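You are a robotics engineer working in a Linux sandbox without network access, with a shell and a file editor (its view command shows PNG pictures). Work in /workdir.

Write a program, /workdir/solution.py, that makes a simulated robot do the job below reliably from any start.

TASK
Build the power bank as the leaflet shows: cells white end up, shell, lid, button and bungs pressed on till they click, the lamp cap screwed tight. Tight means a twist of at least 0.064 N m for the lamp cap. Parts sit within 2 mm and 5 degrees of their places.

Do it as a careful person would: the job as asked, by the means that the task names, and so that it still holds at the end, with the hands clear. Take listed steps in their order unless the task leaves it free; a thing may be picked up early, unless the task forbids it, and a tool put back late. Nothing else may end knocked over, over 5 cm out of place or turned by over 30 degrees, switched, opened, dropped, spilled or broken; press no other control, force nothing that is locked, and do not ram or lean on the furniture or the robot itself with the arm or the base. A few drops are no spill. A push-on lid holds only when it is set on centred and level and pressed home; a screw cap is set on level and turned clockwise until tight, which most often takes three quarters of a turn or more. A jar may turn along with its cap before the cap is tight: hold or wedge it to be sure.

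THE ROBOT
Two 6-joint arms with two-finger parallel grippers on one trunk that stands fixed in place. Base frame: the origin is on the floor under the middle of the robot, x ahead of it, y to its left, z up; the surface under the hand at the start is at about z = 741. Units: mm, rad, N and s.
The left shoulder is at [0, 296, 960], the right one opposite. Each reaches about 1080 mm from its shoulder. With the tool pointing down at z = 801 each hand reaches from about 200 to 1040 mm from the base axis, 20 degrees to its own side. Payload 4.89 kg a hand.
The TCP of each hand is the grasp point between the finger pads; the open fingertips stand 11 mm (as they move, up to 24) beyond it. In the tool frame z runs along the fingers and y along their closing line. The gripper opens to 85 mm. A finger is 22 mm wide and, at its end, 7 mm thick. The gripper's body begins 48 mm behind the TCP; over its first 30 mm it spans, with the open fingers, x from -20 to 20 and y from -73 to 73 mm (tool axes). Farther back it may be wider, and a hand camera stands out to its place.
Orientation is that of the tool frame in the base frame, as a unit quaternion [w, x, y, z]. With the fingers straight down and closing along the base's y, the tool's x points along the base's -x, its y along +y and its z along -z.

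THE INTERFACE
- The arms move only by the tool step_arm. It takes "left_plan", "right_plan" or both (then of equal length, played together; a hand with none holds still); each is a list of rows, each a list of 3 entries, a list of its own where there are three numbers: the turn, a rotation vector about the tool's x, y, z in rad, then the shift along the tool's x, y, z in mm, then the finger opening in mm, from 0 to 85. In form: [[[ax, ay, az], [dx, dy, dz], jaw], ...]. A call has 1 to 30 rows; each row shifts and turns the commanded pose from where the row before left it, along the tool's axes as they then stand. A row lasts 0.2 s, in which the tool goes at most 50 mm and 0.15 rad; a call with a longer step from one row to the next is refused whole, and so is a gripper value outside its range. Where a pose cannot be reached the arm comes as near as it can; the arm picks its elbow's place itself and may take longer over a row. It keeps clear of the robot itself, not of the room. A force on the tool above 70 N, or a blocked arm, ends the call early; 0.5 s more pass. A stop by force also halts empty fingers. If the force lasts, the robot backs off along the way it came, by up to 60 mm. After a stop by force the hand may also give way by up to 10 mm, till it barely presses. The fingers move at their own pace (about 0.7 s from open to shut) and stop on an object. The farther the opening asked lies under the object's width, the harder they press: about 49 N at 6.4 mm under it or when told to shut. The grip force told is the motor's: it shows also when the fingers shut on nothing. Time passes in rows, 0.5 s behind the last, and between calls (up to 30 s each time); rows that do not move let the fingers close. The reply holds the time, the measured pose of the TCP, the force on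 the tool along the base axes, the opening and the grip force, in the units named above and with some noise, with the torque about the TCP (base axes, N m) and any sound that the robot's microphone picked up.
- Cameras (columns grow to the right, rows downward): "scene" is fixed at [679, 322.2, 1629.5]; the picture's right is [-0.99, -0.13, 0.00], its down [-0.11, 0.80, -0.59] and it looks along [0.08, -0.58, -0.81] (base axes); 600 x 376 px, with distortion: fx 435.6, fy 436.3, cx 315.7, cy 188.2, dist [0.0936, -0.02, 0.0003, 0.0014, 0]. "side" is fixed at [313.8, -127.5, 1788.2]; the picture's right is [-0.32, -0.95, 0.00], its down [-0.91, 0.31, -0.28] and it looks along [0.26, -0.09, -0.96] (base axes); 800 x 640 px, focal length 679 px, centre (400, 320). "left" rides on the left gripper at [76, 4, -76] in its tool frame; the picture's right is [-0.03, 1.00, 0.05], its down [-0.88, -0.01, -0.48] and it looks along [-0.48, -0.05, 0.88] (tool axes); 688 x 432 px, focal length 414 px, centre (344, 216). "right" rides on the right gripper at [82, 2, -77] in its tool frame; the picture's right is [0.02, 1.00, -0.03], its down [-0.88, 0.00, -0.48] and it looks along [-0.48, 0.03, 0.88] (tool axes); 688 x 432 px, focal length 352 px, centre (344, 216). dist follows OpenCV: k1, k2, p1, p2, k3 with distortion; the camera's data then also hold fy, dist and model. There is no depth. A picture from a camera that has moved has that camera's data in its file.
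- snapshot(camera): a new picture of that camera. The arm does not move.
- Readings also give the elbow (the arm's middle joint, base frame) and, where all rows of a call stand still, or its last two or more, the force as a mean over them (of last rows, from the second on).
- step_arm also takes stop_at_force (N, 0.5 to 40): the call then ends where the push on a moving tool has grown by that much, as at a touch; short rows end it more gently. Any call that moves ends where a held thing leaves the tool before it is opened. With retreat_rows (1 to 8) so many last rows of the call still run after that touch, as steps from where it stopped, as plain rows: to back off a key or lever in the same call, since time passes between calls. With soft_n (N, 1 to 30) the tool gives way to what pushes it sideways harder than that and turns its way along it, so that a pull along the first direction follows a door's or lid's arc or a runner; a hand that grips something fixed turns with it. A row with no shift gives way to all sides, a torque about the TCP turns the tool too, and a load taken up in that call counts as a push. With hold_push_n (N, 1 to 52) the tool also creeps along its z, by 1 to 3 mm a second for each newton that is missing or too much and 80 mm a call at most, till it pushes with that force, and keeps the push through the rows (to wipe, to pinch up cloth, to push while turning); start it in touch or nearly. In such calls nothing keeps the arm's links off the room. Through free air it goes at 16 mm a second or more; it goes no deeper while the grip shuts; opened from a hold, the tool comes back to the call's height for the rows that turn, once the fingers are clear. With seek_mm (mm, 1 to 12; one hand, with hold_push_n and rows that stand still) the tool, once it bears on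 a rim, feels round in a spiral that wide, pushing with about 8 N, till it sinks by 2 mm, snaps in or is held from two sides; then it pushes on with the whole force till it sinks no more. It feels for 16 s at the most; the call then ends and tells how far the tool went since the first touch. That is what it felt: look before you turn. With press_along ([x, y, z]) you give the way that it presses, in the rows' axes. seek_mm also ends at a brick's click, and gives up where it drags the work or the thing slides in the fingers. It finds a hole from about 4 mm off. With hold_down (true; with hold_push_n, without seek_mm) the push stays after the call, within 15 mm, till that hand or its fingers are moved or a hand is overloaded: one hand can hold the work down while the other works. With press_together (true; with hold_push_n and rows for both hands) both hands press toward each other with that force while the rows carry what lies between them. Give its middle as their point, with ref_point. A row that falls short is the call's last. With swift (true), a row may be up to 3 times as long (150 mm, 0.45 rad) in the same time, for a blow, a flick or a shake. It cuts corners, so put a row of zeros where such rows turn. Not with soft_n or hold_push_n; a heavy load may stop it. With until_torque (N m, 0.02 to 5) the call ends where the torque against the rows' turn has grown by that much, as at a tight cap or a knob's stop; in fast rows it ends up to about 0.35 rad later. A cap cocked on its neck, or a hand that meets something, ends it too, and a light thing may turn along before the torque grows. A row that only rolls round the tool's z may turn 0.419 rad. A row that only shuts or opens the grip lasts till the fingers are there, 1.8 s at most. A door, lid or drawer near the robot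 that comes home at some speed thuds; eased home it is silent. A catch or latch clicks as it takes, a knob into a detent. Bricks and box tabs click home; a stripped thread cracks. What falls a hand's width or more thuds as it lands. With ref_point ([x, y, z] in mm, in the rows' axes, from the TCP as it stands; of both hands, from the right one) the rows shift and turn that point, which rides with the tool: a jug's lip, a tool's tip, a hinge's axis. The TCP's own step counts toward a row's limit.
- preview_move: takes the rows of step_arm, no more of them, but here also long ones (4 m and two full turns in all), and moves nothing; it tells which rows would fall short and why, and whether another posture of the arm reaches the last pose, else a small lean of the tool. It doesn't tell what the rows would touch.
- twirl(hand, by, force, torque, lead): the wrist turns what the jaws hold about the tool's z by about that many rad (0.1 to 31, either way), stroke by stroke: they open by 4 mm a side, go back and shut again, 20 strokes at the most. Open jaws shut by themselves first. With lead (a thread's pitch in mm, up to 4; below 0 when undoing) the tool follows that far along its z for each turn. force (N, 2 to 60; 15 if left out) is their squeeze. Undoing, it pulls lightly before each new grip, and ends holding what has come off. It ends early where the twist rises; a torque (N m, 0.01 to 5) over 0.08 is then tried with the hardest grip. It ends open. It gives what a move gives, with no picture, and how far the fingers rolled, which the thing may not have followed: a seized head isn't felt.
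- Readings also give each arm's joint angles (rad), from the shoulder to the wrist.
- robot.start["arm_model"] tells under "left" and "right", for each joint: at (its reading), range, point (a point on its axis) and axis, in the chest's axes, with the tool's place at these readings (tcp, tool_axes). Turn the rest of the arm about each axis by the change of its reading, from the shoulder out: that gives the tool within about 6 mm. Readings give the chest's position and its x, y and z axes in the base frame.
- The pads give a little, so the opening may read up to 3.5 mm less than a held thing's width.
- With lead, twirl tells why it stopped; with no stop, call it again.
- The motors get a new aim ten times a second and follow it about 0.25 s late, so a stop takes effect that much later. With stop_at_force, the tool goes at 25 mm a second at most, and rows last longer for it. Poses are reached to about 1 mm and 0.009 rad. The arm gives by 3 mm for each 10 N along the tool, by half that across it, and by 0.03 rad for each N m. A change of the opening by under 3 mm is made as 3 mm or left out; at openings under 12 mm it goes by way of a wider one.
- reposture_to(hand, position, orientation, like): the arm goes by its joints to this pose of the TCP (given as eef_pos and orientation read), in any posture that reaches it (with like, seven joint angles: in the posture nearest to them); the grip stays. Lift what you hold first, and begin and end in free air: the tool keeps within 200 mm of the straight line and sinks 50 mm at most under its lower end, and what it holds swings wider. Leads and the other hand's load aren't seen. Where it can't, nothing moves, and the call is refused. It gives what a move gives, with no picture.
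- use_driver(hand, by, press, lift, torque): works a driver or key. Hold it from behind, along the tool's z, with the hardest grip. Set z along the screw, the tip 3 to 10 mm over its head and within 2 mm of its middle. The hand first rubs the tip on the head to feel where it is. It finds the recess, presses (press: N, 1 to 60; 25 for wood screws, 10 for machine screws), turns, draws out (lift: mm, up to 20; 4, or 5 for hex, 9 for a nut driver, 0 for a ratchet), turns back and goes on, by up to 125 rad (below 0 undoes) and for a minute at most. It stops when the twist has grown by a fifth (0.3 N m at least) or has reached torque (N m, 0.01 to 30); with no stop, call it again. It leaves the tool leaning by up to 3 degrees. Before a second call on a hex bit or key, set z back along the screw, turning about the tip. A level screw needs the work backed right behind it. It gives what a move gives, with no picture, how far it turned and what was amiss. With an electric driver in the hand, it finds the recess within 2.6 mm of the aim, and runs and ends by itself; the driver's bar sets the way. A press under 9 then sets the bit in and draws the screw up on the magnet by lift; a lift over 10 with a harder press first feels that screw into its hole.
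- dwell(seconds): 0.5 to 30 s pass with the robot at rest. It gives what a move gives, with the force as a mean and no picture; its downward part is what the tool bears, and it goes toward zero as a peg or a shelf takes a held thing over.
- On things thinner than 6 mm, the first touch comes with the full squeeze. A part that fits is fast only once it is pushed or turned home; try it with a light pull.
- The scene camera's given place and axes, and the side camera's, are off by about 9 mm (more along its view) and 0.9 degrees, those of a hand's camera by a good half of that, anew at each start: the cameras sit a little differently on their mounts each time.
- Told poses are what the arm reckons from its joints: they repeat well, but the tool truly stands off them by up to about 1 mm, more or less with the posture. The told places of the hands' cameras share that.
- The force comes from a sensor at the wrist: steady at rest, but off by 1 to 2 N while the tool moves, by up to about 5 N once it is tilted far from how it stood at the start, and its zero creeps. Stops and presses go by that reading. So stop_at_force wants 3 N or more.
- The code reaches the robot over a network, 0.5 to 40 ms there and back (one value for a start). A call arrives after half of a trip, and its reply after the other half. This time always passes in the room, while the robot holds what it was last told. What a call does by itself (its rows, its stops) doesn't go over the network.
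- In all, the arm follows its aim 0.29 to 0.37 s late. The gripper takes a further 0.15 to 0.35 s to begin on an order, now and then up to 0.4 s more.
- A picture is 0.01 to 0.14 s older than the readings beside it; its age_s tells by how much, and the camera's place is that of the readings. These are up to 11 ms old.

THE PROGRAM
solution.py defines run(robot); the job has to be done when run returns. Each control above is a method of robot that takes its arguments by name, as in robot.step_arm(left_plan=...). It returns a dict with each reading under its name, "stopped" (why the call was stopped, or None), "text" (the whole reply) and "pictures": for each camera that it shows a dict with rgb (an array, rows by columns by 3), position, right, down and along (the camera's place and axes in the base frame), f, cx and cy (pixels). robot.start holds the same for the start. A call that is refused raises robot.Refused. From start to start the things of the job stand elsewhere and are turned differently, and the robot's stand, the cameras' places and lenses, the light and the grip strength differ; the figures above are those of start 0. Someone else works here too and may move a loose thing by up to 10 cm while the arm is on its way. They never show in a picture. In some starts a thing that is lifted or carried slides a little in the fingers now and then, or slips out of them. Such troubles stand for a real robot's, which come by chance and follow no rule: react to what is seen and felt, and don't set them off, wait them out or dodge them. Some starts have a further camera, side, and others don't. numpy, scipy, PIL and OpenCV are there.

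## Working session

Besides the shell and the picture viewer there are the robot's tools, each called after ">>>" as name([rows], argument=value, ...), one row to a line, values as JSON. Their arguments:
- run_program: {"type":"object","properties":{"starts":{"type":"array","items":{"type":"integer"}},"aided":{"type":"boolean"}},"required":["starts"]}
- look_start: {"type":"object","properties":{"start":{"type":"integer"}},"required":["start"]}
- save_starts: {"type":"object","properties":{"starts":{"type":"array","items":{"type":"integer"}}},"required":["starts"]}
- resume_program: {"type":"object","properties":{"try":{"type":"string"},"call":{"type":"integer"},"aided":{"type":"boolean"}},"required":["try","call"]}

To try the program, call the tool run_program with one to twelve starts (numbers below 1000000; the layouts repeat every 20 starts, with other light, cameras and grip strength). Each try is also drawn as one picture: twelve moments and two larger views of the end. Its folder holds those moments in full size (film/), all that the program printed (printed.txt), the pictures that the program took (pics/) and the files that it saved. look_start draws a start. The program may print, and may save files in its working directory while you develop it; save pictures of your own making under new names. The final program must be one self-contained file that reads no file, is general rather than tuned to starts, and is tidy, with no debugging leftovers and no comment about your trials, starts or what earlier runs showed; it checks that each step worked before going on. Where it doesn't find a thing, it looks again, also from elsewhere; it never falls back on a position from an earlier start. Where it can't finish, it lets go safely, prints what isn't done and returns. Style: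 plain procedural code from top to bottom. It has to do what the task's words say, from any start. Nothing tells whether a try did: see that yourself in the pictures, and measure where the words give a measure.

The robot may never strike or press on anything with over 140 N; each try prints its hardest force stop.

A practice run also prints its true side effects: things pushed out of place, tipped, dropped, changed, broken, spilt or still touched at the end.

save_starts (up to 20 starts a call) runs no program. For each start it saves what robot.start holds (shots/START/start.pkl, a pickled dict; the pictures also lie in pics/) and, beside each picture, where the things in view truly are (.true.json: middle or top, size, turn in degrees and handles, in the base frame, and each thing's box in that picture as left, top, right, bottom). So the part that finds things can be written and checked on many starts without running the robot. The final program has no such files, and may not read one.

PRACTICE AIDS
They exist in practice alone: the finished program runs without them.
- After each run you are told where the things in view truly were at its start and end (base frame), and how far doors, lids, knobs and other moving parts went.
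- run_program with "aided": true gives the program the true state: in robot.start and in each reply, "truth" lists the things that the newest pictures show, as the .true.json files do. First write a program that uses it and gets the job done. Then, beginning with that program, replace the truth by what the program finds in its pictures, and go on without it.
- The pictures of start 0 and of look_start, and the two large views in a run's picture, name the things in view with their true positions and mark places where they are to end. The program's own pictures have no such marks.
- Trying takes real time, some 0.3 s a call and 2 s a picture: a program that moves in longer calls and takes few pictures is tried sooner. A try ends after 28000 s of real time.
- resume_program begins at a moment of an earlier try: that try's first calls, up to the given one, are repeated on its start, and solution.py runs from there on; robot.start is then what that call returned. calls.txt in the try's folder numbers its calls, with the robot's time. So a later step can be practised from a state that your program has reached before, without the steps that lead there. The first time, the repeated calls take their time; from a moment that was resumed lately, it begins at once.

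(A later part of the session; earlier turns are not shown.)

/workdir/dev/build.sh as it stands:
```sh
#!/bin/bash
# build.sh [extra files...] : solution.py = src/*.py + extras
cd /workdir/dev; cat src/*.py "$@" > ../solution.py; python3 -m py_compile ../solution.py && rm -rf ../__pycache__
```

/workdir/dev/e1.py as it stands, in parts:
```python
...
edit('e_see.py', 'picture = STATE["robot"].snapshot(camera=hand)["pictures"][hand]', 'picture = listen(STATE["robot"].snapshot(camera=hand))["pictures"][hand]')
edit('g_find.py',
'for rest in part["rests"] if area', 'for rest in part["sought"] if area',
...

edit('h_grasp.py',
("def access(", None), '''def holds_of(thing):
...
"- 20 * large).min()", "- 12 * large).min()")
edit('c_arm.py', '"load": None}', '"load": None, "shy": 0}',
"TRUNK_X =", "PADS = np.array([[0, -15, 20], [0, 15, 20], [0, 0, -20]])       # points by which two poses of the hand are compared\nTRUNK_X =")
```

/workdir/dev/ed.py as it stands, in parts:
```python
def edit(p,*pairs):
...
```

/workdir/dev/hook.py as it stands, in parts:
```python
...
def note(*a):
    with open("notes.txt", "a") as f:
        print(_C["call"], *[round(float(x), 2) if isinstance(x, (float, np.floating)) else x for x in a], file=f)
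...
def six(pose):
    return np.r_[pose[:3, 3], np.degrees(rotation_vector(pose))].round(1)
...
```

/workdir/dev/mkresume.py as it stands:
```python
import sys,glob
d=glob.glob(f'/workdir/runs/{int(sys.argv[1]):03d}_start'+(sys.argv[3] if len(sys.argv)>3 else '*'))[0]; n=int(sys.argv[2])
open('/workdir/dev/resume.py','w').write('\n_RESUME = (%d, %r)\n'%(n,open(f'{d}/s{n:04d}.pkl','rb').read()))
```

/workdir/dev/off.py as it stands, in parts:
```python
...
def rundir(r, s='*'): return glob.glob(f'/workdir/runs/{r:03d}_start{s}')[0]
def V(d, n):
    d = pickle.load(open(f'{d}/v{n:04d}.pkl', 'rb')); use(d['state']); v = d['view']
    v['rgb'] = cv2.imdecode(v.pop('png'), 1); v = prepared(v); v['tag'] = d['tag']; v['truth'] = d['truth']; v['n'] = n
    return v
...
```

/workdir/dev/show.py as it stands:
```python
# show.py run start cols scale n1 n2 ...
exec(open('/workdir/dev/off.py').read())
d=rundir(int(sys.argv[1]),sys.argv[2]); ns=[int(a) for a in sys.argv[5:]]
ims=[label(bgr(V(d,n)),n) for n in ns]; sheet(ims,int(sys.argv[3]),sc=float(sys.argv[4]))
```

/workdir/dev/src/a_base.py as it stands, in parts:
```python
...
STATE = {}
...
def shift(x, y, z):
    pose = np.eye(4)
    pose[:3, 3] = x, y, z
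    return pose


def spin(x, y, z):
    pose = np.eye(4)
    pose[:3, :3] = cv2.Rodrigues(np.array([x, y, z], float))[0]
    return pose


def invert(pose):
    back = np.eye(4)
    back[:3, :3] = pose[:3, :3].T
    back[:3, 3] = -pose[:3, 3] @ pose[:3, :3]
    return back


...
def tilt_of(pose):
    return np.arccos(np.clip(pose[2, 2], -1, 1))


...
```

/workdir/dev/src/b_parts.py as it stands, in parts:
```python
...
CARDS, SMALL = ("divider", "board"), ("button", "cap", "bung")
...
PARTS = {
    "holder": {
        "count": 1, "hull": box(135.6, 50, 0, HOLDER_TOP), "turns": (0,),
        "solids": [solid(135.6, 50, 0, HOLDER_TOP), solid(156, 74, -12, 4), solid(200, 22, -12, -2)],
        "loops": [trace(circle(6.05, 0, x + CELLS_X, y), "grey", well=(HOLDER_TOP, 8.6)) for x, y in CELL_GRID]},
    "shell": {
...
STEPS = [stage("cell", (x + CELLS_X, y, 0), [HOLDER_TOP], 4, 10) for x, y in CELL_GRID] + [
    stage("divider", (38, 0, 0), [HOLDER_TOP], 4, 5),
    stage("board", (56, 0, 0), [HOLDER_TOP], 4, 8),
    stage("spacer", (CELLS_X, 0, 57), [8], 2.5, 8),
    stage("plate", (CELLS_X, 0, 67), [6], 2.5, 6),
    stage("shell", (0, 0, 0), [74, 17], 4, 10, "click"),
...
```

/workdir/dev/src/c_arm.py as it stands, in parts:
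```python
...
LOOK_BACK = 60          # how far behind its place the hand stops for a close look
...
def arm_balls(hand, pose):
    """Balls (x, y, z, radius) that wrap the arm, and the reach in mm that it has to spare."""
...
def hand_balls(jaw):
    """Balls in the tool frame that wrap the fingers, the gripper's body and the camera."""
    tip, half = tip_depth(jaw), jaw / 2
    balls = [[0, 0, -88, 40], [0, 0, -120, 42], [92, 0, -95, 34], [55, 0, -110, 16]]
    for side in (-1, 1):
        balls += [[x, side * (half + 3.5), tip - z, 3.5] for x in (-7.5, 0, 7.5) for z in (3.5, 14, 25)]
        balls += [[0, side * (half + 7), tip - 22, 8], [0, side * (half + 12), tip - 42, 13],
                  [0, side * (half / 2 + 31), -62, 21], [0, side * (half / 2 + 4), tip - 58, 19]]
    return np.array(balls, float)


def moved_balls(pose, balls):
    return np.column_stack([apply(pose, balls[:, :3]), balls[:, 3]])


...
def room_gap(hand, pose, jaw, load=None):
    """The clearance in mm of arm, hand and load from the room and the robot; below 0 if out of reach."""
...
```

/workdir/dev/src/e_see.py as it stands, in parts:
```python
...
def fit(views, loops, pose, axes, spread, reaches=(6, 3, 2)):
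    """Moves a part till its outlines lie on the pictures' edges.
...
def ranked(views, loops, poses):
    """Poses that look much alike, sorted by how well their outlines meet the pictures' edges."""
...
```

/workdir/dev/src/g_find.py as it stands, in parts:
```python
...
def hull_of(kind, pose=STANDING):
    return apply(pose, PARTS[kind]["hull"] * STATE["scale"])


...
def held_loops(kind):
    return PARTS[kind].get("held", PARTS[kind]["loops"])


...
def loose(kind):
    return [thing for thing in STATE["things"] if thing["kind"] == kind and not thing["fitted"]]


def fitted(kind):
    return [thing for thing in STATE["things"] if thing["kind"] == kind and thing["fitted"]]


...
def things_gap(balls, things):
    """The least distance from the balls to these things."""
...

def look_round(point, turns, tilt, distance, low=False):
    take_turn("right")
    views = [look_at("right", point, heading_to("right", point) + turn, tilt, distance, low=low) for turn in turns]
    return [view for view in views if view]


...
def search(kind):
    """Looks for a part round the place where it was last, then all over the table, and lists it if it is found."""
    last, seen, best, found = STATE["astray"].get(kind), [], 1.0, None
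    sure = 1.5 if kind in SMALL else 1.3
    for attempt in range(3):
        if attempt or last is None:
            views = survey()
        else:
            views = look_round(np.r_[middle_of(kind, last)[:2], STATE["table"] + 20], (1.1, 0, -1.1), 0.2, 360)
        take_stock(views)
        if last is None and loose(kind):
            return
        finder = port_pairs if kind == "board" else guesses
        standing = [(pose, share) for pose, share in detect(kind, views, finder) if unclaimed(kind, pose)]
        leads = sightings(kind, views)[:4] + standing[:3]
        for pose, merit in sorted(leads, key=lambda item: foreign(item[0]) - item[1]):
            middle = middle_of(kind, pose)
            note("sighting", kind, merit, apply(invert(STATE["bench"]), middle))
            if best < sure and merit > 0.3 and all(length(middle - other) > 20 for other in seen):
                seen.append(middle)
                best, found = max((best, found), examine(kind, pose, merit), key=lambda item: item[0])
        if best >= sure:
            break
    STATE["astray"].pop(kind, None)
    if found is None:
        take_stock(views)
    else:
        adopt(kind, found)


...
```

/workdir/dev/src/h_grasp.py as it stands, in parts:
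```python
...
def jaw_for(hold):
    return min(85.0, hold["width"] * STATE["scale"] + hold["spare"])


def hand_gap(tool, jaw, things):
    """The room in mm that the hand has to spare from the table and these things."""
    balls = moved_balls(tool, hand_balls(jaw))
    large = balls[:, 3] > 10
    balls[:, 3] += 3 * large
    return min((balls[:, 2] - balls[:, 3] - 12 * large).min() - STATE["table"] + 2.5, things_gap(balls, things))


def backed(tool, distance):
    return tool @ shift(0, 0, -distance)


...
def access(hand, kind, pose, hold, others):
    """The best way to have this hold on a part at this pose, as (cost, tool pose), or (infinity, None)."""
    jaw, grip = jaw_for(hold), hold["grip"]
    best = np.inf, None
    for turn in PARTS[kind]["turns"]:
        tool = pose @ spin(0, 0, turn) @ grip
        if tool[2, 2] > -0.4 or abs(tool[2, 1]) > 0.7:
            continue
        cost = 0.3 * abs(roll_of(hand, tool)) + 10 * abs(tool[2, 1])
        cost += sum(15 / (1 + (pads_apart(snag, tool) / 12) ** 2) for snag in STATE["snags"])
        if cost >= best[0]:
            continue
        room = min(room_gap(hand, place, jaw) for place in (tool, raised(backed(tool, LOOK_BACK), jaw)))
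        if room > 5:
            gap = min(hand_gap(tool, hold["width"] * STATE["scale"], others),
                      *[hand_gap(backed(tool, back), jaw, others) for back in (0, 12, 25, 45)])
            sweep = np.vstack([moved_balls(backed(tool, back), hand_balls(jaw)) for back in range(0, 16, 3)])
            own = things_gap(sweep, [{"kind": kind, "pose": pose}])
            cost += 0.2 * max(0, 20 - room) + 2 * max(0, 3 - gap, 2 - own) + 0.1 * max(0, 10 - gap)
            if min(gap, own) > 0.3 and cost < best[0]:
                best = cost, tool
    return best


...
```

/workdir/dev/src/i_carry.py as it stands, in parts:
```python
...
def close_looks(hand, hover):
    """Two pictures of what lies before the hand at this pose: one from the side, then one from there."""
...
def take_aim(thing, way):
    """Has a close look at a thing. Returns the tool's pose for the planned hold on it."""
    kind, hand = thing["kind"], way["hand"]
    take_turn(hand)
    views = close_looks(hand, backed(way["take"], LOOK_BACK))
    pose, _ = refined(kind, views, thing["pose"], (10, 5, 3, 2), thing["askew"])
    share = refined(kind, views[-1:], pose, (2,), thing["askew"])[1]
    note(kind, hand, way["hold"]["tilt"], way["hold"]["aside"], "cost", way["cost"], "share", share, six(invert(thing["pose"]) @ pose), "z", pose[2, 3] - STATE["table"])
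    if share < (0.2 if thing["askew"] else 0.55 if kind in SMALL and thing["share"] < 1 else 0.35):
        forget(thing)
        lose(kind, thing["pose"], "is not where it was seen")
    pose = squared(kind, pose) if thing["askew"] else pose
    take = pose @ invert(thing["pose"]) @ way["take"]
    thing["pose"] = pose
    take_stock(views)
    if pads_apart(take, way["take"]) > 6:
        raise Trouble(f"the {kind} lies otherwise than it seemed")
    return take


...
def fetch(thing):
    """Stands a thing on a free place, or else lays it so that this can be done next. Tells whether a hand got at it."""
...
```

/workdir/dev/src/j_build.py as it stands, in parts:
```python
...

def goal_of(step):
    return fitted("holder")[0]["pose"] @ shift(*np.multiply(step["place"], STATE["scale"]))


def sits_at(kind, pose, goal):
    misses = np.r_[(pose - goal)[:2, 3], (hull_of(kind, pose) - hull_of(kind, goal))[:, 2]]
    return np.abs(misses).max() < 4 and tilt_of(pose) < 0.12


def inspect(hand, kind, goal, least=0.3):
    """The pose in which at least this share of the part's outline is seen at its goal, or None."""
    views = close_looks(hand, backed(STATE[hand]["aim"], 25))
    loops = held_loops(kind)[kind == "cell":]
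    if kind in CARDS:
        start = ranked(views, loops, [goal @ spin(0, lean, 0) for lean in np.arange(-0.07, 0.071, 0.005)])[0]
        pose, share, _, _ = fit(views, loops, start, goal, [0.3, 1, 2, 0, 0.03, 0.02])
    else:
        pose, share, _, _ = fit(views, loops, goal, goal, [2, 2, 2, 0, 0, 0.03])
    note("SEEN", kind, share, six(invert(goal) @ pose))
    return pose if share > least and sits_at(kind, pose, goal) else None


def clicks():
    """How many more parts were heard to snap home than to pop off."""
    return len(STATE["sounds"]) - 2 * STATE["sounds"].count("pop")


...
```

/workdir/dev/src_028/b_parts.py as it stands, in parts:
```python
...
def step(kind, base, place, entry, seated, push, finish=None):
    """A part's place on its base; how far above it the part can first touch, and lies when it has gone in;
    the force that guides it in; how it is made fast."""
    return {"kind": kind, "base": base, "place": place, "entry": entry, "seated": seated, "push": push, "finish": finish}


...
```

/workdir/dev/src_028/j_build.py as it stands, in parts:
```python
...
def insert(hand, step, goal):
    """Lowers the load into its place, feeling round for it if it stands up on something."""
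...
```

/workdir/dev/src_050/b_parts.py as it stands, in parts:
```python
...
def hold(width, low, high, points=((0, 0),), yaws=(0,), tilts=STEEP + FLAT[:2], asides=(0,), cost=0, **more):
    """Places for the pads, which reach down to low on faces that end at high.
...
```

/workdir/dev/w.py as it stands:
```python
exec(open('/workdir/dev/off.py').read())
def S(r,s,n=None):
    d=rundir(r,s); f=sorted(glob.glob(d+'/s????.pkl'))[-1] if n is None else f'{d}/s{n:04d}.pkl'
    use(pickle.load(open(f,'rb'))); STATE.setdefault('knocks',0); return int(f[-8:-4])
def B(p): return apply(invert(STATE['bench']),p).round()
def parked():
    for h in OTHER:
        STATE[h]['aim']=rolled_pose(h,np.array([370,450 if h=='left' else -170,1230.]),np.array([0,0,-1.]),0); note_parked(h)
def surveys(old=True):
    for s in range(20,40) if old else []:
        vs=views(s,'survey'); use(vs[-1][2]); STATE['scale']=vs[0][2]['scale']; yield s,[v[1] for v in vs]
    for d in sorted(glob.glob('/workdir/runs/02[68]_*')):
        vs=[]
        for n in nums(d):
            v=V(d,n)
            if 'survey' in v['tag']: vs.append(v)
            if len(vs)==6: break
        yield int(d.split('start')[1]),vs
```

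```bash
cd /workdir/dev; d=../runs/060_start224; cat $d/printed.txt; ls $d/s0[6-9]*.pkl | xargs -n1 basename | tr '\n' ' '; ls $d/v06[5-9]*.pkl $d/v070*.pkl | xargs -n1 basename | tr '\n' ' '; awk '$1>=640 && $1<=720' $d/notes.txt | cut -c1-200; awk '$1>=688 && $1<=700' $d/log.txt | cut -c1-260
```

```text
the board slipped out of the fingers
the button slipped out of the fingers
the right hand did not get to its place
the left hand did not get to its place
the right hand did not get to its place
the left hand did not get to its place
the right hand did not get to its place
the left hand did not get to its place
the right hand did not get to its place
the left hand did not get to its place
the right hand did not get to its place
the left hand did not get to its place
the right hand did not get to its place
the left hand did not get to its place
the right hand did not get to its place
the left hand did not get to its place
the button could not be fitted
not fitted: button, cap, bung, bung
s0602.pkl s0635.pkl s0663.pkl s0678.pkl s0698.pkl s0705.pkl s0712.pkl s0719.pkl s0726.pkl s0733.pkl s0740.pkl s0747.pkl s0754.pkl s0761.pkl s0768.pkl s0775.pkl s0782.pkl v0652.pkl v0656.pkl v0665.pkl v0667.pkl v0674.pkl v0680.pkl v0682.pkl v0684.pkl v0687.pkl v0689.pkl v0691.pkl v0693.pkl v0695.pkl v0701.pkl v0709.pkl 641 button right -0.45 -5 cost 6.12 share 1.0 [ 0.4  0.5 -0.2  0.   0.   0. ] z -0.22
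652 last look 0.97
653 grip -0.63 [0.5, -1.0, 0.8]
656 in hand 0.67 0.88 [-0.   0.1  0.9  0. ] 
660 down 0 0 -0.11 None
667 button right 0 0 cost 1.13 share 0.9 [-0.5  0.  -0.5  0.   0.   0. ] z -0.45
674 last look 0.87
675 grip -0.03 [0.5, -0.1, 0.0]
677 TROUBLE Trouble('the button slipped out of the fingers') stopped in row 6 (right hand): the held thing left the tool; the commanded pose is now the measured one None
684 sighting button 0.94 [ -60.47 -187.42    4.94]
693 ends 0.62 0.0 shares 0.99 0.98
693 examined button 0.97 1.0 [ -60.8 -187.3   10. ] 177.76
693 ends 0.0 0.62 shares 0.99 0.99
693 examined button 0.97 0.99 [ -60.8 -187.4   10. ] 178.59
693 ends 0.0 0.62 shares 0.98 0.97
693 examined button 0.97 0.98 [ -60.8 -187.3   10. ] 177.97
693 ends 0.62 0.0 shares 0.97 0.98
693 examined button 0.97 0.98 [ -60.8 -187.3   10. ] 177.97
693 ends 0.62 0.0 shares 0.98 0.98
693 examined button 0.97 0.99 [ -60.7 -187.3   10.1] 178.36
693 ends -0.12 -0.12 shares 0.62 0.62
693 examined button 0.87 0.61 [ -58.9 -183.     5. ] 88.89
693 ends -0.12 -0.12 shares 0.62 0.62
693 examined button 0.87 0.61 [ -62.3 -192.2    5.2] 91.11
693 ends -0.12 -0.12 shares 0.62 0.61
693 examined button 0.87 0.61 [ -58.9 -183.     5. ] 88.89
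693 ends -0.12 -0.12 shares 0.62 0.62
693 examined button 0.87 0.61 [ -58.9 -183.     5. ] 88.8
693 ends 0.0 0.62 shares 0.99 0.97
693 examined button 0.47 0.99 [ -60.8 -187.3   10.1] 178.59
693 sighting button 0.88 [ -60.08 -186.52   10.  ]
695 free 96 [0.05 0.06 0.06 0.09]
697 TROUBLE Trouble('the right hand did not get to its place') None None
701 free 96 [0.05 0.05 0.06 0.08]
704 TROUBLE Trouble('the left hand did not get to its place') None None
709 free 96 [0.04 0.04 0.04 0.07]
711 TROUBLE Trouble('the right hand did not get to its place') None None
715 free 96 [0.04 0.04 0.05 0.08]
718 TROUBLE Trouble('the left hand did not get to its place') None None
688 step_ r  1248.6 [506.8, -127.3, 858.2] F [0.5, 0.9, -0.6] M [-0.11, 0.05, 0.0] o 85.3 0.1 
690 step_ r  1252.8 [481.2, -117.6, 858.5] F [1.2, -1.1, 0.9] M [0.11, 0.22, 0.0] o 85.3 0.0 
692 step_ r  1256.9 [490.1, -92.5, 858.1] F [-0.6, -1.0, 1.0] M [0.13, -0.07, 0.03] o 85.3 0.1 
694 step_ r  1269.4 [504.4, -136.0, 1070.5] F [-1.2, 0.7, -0.7] M [-0.12, -0.15, 0.04] o 85.3 0.0 
696 step_ r  1302.9 [561.0, -79.8, 792.2] F [-4.6, -0.1, 11.4] M [-0.51, -1.34, 0.17] o 85.3 0.2 
697 step_ r  1305.4 [559.0, -79.5, 792.3] F [-5.6, -0.4, 18.6] M [-0.72, -2.12, 0.15] o 85.3 0.2 
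698 step_ r  1307.3 [563.7, -82.3, 875.6] F [-1.9, 1.8, -1.6] M [-0.29, 0.08, 0.42] o 85.3 0.1 
699 step_ r  1316.2 [521.7, -141.7, 1065.6] F [-1.1, 0.6, -1.0] M [-0.1, -0.11, 0.06] o 85.3 0.2 
700 step_ r  1318.0 [503.8, -136.0, 1069.9] F [-1.2, 0.9, -1.5] M [-0.13, -0.12, 0.06] o 85.3 0.1 
```

```bash
cd /workdir/dev; cat > g14.py <<'E'
exec(open('/workdir/dev/w.py').read())
d=rundir(60,224)
for n in (695,701):
    v=V(d,n); parked()
    look_at=lambda *a,**k: v; take_turn=lambda h: None
    t=loose('button')[0]
    def pick_up(thing,way):
        h=way['hand']; tool=way['take']; others=[o for o in STATE['things'] if o is not thing]
        print(h,way['cost'],way['hold']['tilt'],six(tool),tool[:3,2],'goal tilt',np.degrees(tilt_of(way['goal'])))
        for back in (0,25,45,60,70):
            p=backed(tool,back)
            print(back,p[:3,3],round(hand_gap(p,jaw_for(way['hold']),others),1),round(hand_gap(p,85,others),1),round(room_gap(h,p,85),1),round(things_gap(arm_balls(h,p)[0],others),1),[(o['kind'],round(hand_gap(p,85,[o]),1)) for o in others if hand_gap(p,85,[o])<15])
        b=moved_balls(backed(tool,60),hand_balls(85)); 
        print([(i,b[i],round(things_gap(b[i:i+1],others),1)) for i in range(len(b)) if things_gap(b[i:i+1],others)<15])
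    set_down=lambda *a: None
    fetch(t)
print(STATE['table'],six(STATE['bench']))
E
python3 g14.py; python3 show.py 060 224 2 .8 691 695
```

```text
  free 96 [0.05 0.06 0.06 0.09]
right 15.047509084709414 1.0 [ 513.6 -102.6  756.6   27.9 -120.2   15.2] [-0.76 -0.37 -0.54] goal tilt 90.0
0 [ 513.59 -102.63  756.55] 5.6 12.7 12.8 18.2 [('holder', np.float64(12.7)), ('cap', np.float64(12.7)), ('bung', np.float64(12.7)), ('bung', np.float64(12.7)), ('cell', np.float64(12.7)), ('cell', np.float64(12.7)), ('cell', np.float64(12.7)), ('cell', np.float64(12.7)), ('cell', np.float64(12.7)), ('cell', np.float64(12.7)), ('cell', np.float64(12.7)), ('cell', np.float64(12.7)), ('divider', np.float64(12.7)), ('board', np.float64(12.7)), ('spacer', np.float64(12.7)), ('plate', np.float64(12.7)), ('shell', np.float64(12.7)), ('lid', np.float64(12.7))]
25 [532.48 -93.37 770.06] 19.1 21.0 15.2 20.2 []
45 [547.59 -85.95 780.87] 22.7 16.5 23.0 28.0 []
60 [558.92 -80.39 788.97] 14.6 5.1 31.3 36.3 [('spacer', np.float64(9.7)), ('plate', np.float64(14.6)), ('shell', np.float64(5.4)), ('lid', np.float64(5.1))]
70 [566.47 -76.69 794.38] 9.5 -2.0 37.1 42.1 [('cell', np.float64(12.3)), ('spacer', np.float64(5.6)), ('plate', np.float64(10.2)), ('shell', np.float64(-1.8)), ('lid', np.float64(-2.0))]
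[(15, array([ 628.77, -104.32,  822.47,   21.  ]), np.float64(8.1))]
  free 96 [0.05 0.05 0.06 0.08]
left 17.795087713370986 1.0 [ 513.6 -102.6  756.6   27.9 -120.2   15.2] [-0.76 -0.37 -0.54] goal tilt 90.0
0 [ 513.59 -102.63  756.55] 5.6 12.7 12.8 18.2 [('holder', np.float64(12.7)), ('cap', np.float64(12.7)), ('bung', np.float64(12.7)), ('bung', np.float64(12.7)), ('cell', np.float64(12.7)), ('cell', np.float64(12.7)), ('cell', np.float64(12.7)), ('cell', np.float64(12.7)), ('cell', np.float64(12.7)), ('cell', np.float64(12.7)), ('cell', np.float64(12.7)), ('cell', np.float64(12.7)), ('divider', np.float64(12.7)), ('board', np.float64(12.7)), ('spacer', np.float64(12.7)), ('plate', np.float64(12.7)), ('shell', np.float64(12.7)), ('lid', np.float64(12.7))]
25 [532.48 -93.37 770.06] 19.1 21.0 15.2 20.2 []
45 [547.59 -85.95 780.87] 22.7 16.5 23.0 28.0 []
60 [558.92 -80.39 788.97] 14.6 5.1 31.3 36.3 [('spacer', np.float64(9.7)), ('plate', np.float64(14.6)), ('shell', np.float64(5.4)), ('lid', np.float64(5.1))]
70 [566.47 -76.69 794.38] 9.5 -2.0 37.1 42.1 [('cell', np.float64(12.3)), ('spacer', np.float64(5.6)), ('plate', np.float64(10.2)), ('shell', np.float64(-1.8)), ('lid', np.float64(-2.0))]
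[(15, array([ 628.77, -104.32,  822.47,   21.  ]), np.float64(8.1))]
732.4693791524926 [ 683.6 -177.7  732.5   -0.    -0.   -92.1]
```

View /workdir/dev/v.png

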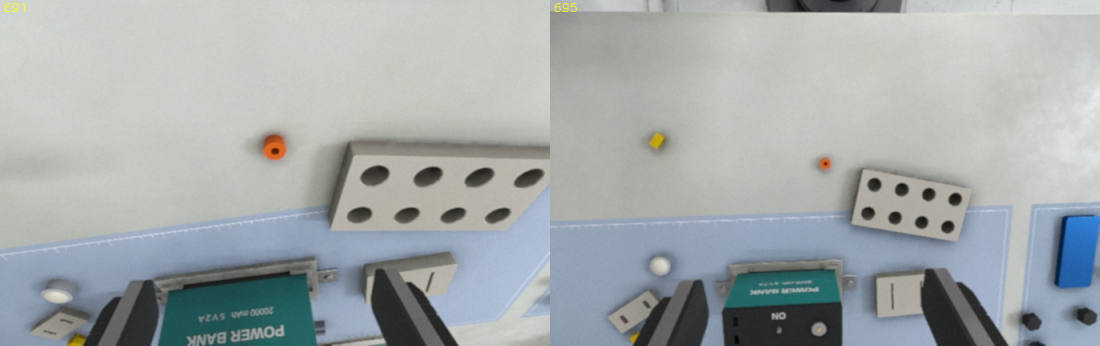

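```bash
cd /workdir/dev; cp -r src src_060; cat > /tmp/e.py <<'E'
import sys; sys.path.insert(0,'/workdir/dev')
from ed import edit
edit('c_arm.py','''[0, side * (half / 2 + 4), tip - 58, 19]]''','''[0, side * (half / 2 + 4), tip - 58, 19],
                  [0, side * (half / 6 + 52), -70 - 0.55 * half, 12]]''')
edit('h_grasp.py','''            gap = min(hand_gap(tool, hold["width"] * STATE["scale"], others),
''','''            gap = min(hand_gap(tool, hold["width"] * STATE["scale"], others),
                      hand_gap(backed(tool, LOOK_BACK), 85, others),
''')
edit('i_carry.py','''    views = close_looks(hand, backed(way["take"], LOOK_BACK))
''','''    STATE["snags"].append(way["take"])      # it stays listed if the hand does not get there
    views = close_looks(hand, backed(way["take"], LOOK_BACK))
    STATE["snags"].pop()
''')
edit('j_build.py',('def goal_of(step):','def clicks'),'''def inspect(hand, kind, goal, least=0.3):
    """Looks at the part that the hand has just left."""
    return seen_at(kind, close_looks(hand, backed(STATE[hand]["aim"], 25)), goal, least)


''')
edit('g_find.py','''def look_round(point''','''def goal_of(step):
    return fitted("holder")[0]["pose"] @ shift(*np.multiply(step["place"], STATE["scale"]))


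def sits_at(kind, pose, goal):
    misses = np.r_[(pose - goal)[:2, 3], (hull_of(kind, pose) - hull_of(kind, goal))[:, 2]]
    return np.abs(misses).max() < 4 and tilt_of(pose) < 0.12


def seen_at(kind, views, goal, least):
    """The pose in which at least this share of the part's outline shows at its goal, or None."""
    if kind in CARDS:
        loops = PARTS[kind]["loops"]
        start = ranked(views, loops, [goal @ spin(0, lean, 0) for lean in np.arange(-0.07, 0.071, 0.005)])[0]
        pose, share, _, _ = fit(views, loops, start, goal, [0.3, 1, 2, 0, 0.03, 0.02])
    else:
        pose, share, _, _ = fit(views, held_loops(kind)[kind == "cell":], goal, goal, [2, 2, 2, 0, 0, 0.03])
    note("SEEN", kind, share, six(invert(goal) @ pose))
    return pose if share > least and sits_at(kind, pose, goal) else None


def look_round(point''',
'''        finder = port_pairs if''','''        for slot in [goal_of(step) for step in STEPS if step["kind"] == kind in CARDS]:
            if seen_at(kind, views, slot, 0.45) is not None:
                best, found = 2.0, slot
        finder = port_pairs if''')
E
cat ed.py; python3 /tmp/e.py; diff -r src_060 src
```

```text
def edit(p,*pairs):
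    s=open('/workdir/dev/src/'+p).read()
    for a,b in zip(pairs[::2],pairs[1::2]):
        if isinstance(a,tuple):
            i=s.index(a[0]); j=s.index(a[1],i) if a[1] else len(s); s=s[:i]+b+s[j:]
        else:
            assert s.count(a)==1,(a,s.count(a)); s=s.replace(a,b)
    open('/workdir/dev/src/'+p,'w').write(s)
diff -r src_060/c_arm.py src/c_arm.py
98c98,99
<                   [0, side * (half / 2 + 31), -62, 21], [0, side * (half / 2 + 4), tip - 58, 19]]
---
>                   [0, side * (half / 2 + 31), -62, 21], [0, side * (half / 2 + 4), tip - 58, 19],
>                   [0, side * (half / 6 + 52), -70 - 0.55 * half, 12]]
diff -r src_060/g_find.py src/g_find.py
403a404,424
> def goal_of(step):
>     return fitted("holder")[0]["pose"] @ shift(*np.multiply(step["place"], STATE["scale"]))
> 
> 
> def sits_at(kind, pose, goal):
>     misses = np.r_[(pose - goal)[:2, 3], (hull_of(kind, pose) - hull_of(kind, goal))[:, 2]]
>     return np.abs(misses).max() < 4 and tilt_of(pose) < 0.12
> 
> 
> def seen_at(kind, views, goal, least):
>     """The pose in which at least this share of the part's outline shows at its goal, or None."""
>     if kind in CARDS:
>         loops = PARTS[kind]["loops"]
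>         start = ranked(views, loops, [goal @ spin(0, lean, 0) for lean in np.arange(-0.07, 0.071, 0.005)])[0]
>         pose, share, _, _ = fit(views, loops, start, goal, [0.3, 1, 2, 0, 0.03, 0.02])
>     else:
>         pose, share, _, _ = fit(views, held_loops(kind)[kind == "cell":], goal, goal, [2, 2, 2, 0, 0, 0.03])
>     note("SEEN", kind, share, six(invert(goal) @ pose))
>     return pose if share > least and sits_at(kind, pose, goal) else None
> 
> 
435a457,459
>         for slot in [goal_of(step) for step in STEPS if step["kind"] == kind in CARDS]:
>             if seen_at(kind, views, slot, 0.45) is not None:
>                 best, found = 2.0, slot
diff -r src_060/h_grasp.py src/h_grasp.py
65a66
>                       hand_gap(backed(tool, LOOK_BACK), 85, others),
diff -r src_060/i_carry.py src/i_carry.py
19a20
>     STATE["snags"].append(way["take"])      # it stays listed if the hand does not get there
20a22
>     STATE["snags"].pop()
diff -r src_060/j_build.py src/j_build.py
3,11d2
< def goal_of(step):
<     return fitted("holder")[0]["pose"] @ shift(*np.multiply(step["place"], STATE["scale"]))
< 
< 
< def sits_at(kind, pose, goal):
<     misses = np.r_[(pose - goal)[:2, 3], (hull_of(kind, pose) - hull_of(kind, goal))[:, 2]]
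<     return np.abs(misses).max() < 4 and tilt_of(pose) < 0.12
< 
< 
13,22c4,5
<     """The pose in which at least this share of the part's outline is seen at its goal, or None."""
<     views = close_looks(hand, backed(STATE[hand]["aim"], 25))
<     loops = held_loops(kind)[kind == "cell":]
<     if kind in CARDS:
<         start = ranked(views, loops, [goal @ spin(0, lean, 0) for lean in np.arange(-0.07, 0.071, 0.005)])[0]
<         pose, share, _, _ = fit(views, loops, start, goal, [0.3, 1, 2, 0, 0.03, 0.02])
<     else:
<         pose, share, _, _ = fit(views, loops, goal, goal, [2, 2, 2, 0, 0, 0.03])
<     note("SEEN", kind, share, six(invert(goal) @ pose))
<     return pose if share > least and sits_at(kind, pose, goal) else None
---
>     """Looks at the part that the hand has just left."""
>     return seen_at(kind, close_looks(hand, backed(STATE[hand]["aim"], 25)), goal, least)
```

```bash
cd /workdir/dev; python3 g14.py | grep -E '^(right|left|60 )' | cut -c1-160; python3 mkresume.py 60 678 224; echo "_STEPS = 9" >> resume.py; ./build.sh hook.py resume.py
```

```text
right 15.078094194083175 1.0 [ 511.2  -99.   756.6   43.7 -116.5   23.9] [-0.63 -0.55 -0.54] goal tilt 90.0
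60 [549.19 -65.76 788.97] 32.7 24.9 45.2 75.8 []
left 17.86518125938479 1.0 [ 511.2  -99.   756.6   43.7 -116.5   23.9] [-0.63 -0.55 -0.54] goal tilt 90.0
60 [549.19 -65.76 788.97] 32.7 24.9 45.2 75.8 []
```

>>> resume_program(try="060_start224", call=678, aided=true)

```text
start 224: the program ran to its end; ended at 1653 s after 177 calls; force stops 0; side effects: none; picture: runs/061_start224/film.png
truly, at the start (base frame, mm): purple cell middle [702.0, 195.0, 765.0], turned 48.0 degrees; purple cell middle [816.0, 46.0, 765.0], turned 61.0 degrees; purple cell middle [553.0, 37.0, 769.0], turned 29.0 degrees; purple cell middle [748.0, 103.0, 765.0], turned -115.0 degrees; purple cell middle [543.0, -3.0, 769.0], turned 179.0 degrees; purple cell middle [584.0, -14.0, 769.0], turned -139.0 degrees; purple cell middle [585.0, -203.0, 765.0], turned 175.0 degrees; purple cell middle [748.0, -178.0, 765.0], turned -99.0 degrees; fibre divider middle [710.0, 27.0, 768.0], turned -90.0 degrees; charging board middle [710.0, -18.0, 773.0], turned -90.0 degrees; cell spacer middle [539.0, -275.0, 740.0], turned -4.0 degrees; contact plate middle [820.0, -119.0, 747.0], turned 80.0 degrees; case shell middle [800.0, -463.0, 773.0], turned -97.0 degrees; case lid middle [860.0, 145.0, 740.0], turned 17.0 degrees; lamp cap middle [632.0, -356.0, 740.0], turned -64.0 degrees; button cap middle [578.0, -551.0, 737.0], turned -121.0 degrees
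truly, at the end (base frame, mm): purple cell middle [671.0, -172.0, 777.0], turned 105.0 degrees; purple cell middle [697.0, -199.0, 777.0], turned -14.0 degrees; purple cell middle [699.0, -122.0, 777.0], turned -3.0 degrees; purple cell middle [673.0, -147.0, 777.0], turned -58.0 degrees; purple cell middle [673.0, -120.0, 777.0], turned 161.0 degrees; purple cell middle [699.0, -147.0, 777.0], turned 144.0 degrees; purple cell middle [698.0, -172.0, 777.0], turned 113.0 degrees; purple cell middle [670.0, -198.0, 777.0], turned -27.0 degrees; fibre divider middle [683.0, -215.0, 776.0], turned -92.0 degrees; charging board middle [682.0, -237.0, 781.0], turned 88.0 degrees; cell spacer middle [685.0, -159.0, 810.0], turned 88.0 degrees; contact plate middle [684.0, -159.0, 818.0], turned 88.0 degrees; case shell middle [684.0, -177.0, 785.0], turned 88.0 degrees; case lid middle [684.0, -177.0, 829.0], turned -92.0 degrees; lamp cap middle [686.0, -134.0, 840.0], turned -26.0 degrees; button cap middle [684.0, -182.0, 837.0], turned -16.0 degrees
the button slipped out of the fingers
left: 0
```

```bash
cd /workdir/dev; grep -v -E "ends|press" ../runs/061_start224/notes.txt | cut -c1-170 | tail -62; python3 mkresume.py 60 371 216; echo "_STEPS = 2" >> resume.py; ./build.sh hook.py resume.py
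```

```text
684 sighting button 0.99 [ -60.59 -187.54    4.85]
693 examined button 0.97 0.97 [ -60.7 -187.2    9.9] 178.44
693 examined button 0.97 0.97 [ -60.7 -187.2    9.9] 178.22
693 examined button 0.97 0.98 [ -60.7 -187.1    9.8] 177.92
693 examined button 0.97 0.98 [ -60.7 -187.1    9.8] 177.92
693 examined button 0.97 0.97 [ -60.7 -187.2    9.8] 178.4
693 examined button 0.87 0.53 [ -62.6 -191.9    5. ] 91.32
693 examined button 0.87 0.53 [ -62.6 -192.     5. ] 91.3
693 examined button 0.87 0.53 [ -62.6 -191.9    5. ] 91.46
693 examined button 0.87 0.53 [ -62.6 -191.9    5. ] 91.46
693 examined button 0.49 0.98 [ -60.7 -187.2    9.9] 178.67
693 sighting button 0.87 [ -59.58 -186.56   10.  ]
695 free 96 [0.04 0.04 0.04 0.06]
697 button right 1.0 3 cost 15.07 share 0.9 [-0.2  0.  -0.2 -0.4  2.1  0.2] z 10.01
702 grip -0.03 [-1.7, 0.5, 0.3]
704 TROUBLE Trouble('the button slipped out of the fingers') stopped in row 15 (right hand): the held thing left the tool; the commanded pose is now the measured one None
711 sighting button 0.93 [ -72.73 -149.4     4.77]
719 examined button 0.97 0.99 [ -73.  -149.6   -0.6] 0.44
719 examined button 0.97 0.97 [ -73.  -149.6   -0.6] 0.73
719 examined button 0.97 0.97 [ -73.  -149.6   -0.6] 0.73
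719 examined button 0.97 0.99 [ -72.9 -149.7   -0.6] 1.54
719 examined button 0.97 0.97 [ -73.1 -149.7   -0.7] 1.55
719 examined button 0.86 0.62 [ -71.2 -145.1    4.2] 87.96
719 examined button 0.86 0.63 [ -71.3 -145.1    4.1] 87.74
719 examined button 0.86 0.61 [ -71.2 -145.1    4.2] 87.85
719 examined button 0.86 0.62 [ -71.2 -145.1    4.2] 87.91
719 examined button 0.47 0.98 [ -73.  -149.7   -0.6] 0.67
719 sighting button 0.85 [ -72.06 -149.38   10.  ]
723 button right 0 0 cost 1.13 share 0.93 [ 0.  -0.  -0.2  0.   0.   0. ] z -0.21
733 last look 0.88
734 grip -0.03 [0.3, 0.4, 0.2]
737 in hand 0.94 0.94 [0.  0.1 1.2 0. ] 
740 down 0 0 0.86 None
744 in -0.31
750 SEEN button 0.7 [-0.5  0.1 -0.2  0.   0.  -0.1]
754 cap right 0 0 cost 0.79 share 0.96 [ 0.4  0.  -0.2  0.   0.   0. ] z -0.72
759 last look 0.68
760 grip 0.09 [0.2, -0.1, -0.5]
763 in hand 0.9 0.49 [-0.   0.2  0.6 -0. ] 
769 down 0 0 -1.18 None
770 twirl 18.33 None []
775 SEEN cap 0.94 [-0.   0.2 -1.6  0.   0.  -0.7]
786 twirl 0.0 the twist at the wrist rose to the torque asked for []
791 SEEN cap 0.94 [ 0.5 -0.2 -2.   0.   0.  -0.3]
795 bung right 0 0 cost 1.49 share 1.0 [ 0.3 -0.1  0.1  0.   0.   1.4] z 0.12
801 last look 0.79
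802 grip -0.05 [0.5, -0.5, 0.9]
805 in hand 0.67 0.86 [-0.  -0.   0.4  0. ] 
814 down 0 0 4.51 None
820 in -1.26
826 SEEN bung 0.85 [ 0.5 -0.1 -0.6  0.   0.  -0.3]
830 bung right 0 0 cost 1.51 share 1.0 [ 0.4  0.3 -0.   0.   0.   1.2] z 0.05
836 last look 0.94
837 grip 0.25 [0.1, 0.2, 0.0]
840 in hand 0.67 0.75 [-0.  0.  1. -0.] 
846 down 0 0 3.95 None
848 in -0.55
854 SEEN bung 0.85 [ 0.  -0.3  0.2  0.   0.  -0.2]
```

>>> resume_program(try="060_start216", call=371, aided=true)

```text
start 216: the program ran to its end; ended at 713 s after 44 calls; force stops 0; side effects: none; picture: runs/062_start216/film.png
truly, at the start (base frame, mm): purple cell middle [585.0, 81.0, 768.0], turned 88.0 degrees; purple cell middle [669.0, 216.0, 772.0], turned -74.0 degrees; purple cell middle [634.0, 170.0, 772.0], turned -2.0 degrees; purple cell middle [675.0, 177.0, 772.0], turned 59.0 degrees; purple cell middle [640.0, 131.0, 772.0], turned 46.0 degrees; purple cell middle [682.0, 138.0, 772.0], turned -15.0 degrees; purple cell middle [647.0, 92.0, 772.0], turned 138.0 degrees; purple cell middle [913.0, -144.0, 768.0], turned -81.0 degrees; fibre divider middle [857.0, 87.0, 771.0], turned -74.0 degrees; charging board middle [868.0, 46.0, 776.0], turned -74.0 degrees; cell spacer middle [848.0, -54.0, 755.0], turned 106.0 degrees; contact plate middle [836.0, 179.0, 741.0], turned -101.0 degrees; case shell middle [989.0, -366.0, 763.0], turned 158.0 degrees; case lid middle [828.0, -261.0, 745.0], turned -78.0 degrees; lamp cap middle [650.0, -180.0, 744.0], turned 119.0 degrees; button cap middle [923.0, -278.0, 741.0], turned 89.0 degrees
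truly, at the end (base frame, mm): purple cell middle [745.0, -12.0, 780.0], turned 82.0 degrees; purple cell middle [749.0, -36.0, 780.0], turned -21.0 degrees; purple cell middle [774.0, -33.0, 780.0], turned -83.0 degrees; purple cell middle [752.0, -61.0, 780.0], turned 113.0 degrees; purple cell middle [756.0, -85.0, 780.0], turned 100.0 degrees; purple cell middle [778.0, -57.0, 780.0], turned -82.0 degrees; purple cell middle [782.0, -82.0, 780.0], turned 72.0 degrees; purple cell middle [771.0, -8.0, 780.0], turned -88.0 degrees; fibre divider middle [772.0, -101.0, 779.0], turned -81.0 degrees; charging board middle [774.0, -117.0, 784.0], turned -81.0 degrees; cell spacer middle [763.0, -47.0, 812.0], turned 99.0 degrees; contact plate middle [836.0, 179.0, 741.0], turned -101.0 degrees; case shell middle [989.0, -366.0, 763.0], turned 158.0 degrees; case lid middle [828.0, -261.0, 745.0], turned -78.0 degrees; lamp cap middle [650.0, -180.0, 744.0], turned 119.0 degrees; button cap middle [923.0, -278.0, 741.0], turned 89.0 degrees
left: 7
```

```bash
cd /workdir/dev; python3 final.py; cp ../solution.py sol_062.py; ./build.sh hook.py; cat rep.sh
```

```text
unused top: {'run'}
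1980 lines
#!/bin/bash
# rep.sh RUN : troubles per start
for d in /workdir/runs/$(printf %03d $1)_*; do echo "== ${d##*start} $(tail -1 $d/printed.txt)"; grep -E "TROUBLE|SLID|examined|pop|missing \['|^[0-9]+ left" $d/notes.txt | cut -c1-${2:-110}; done
```

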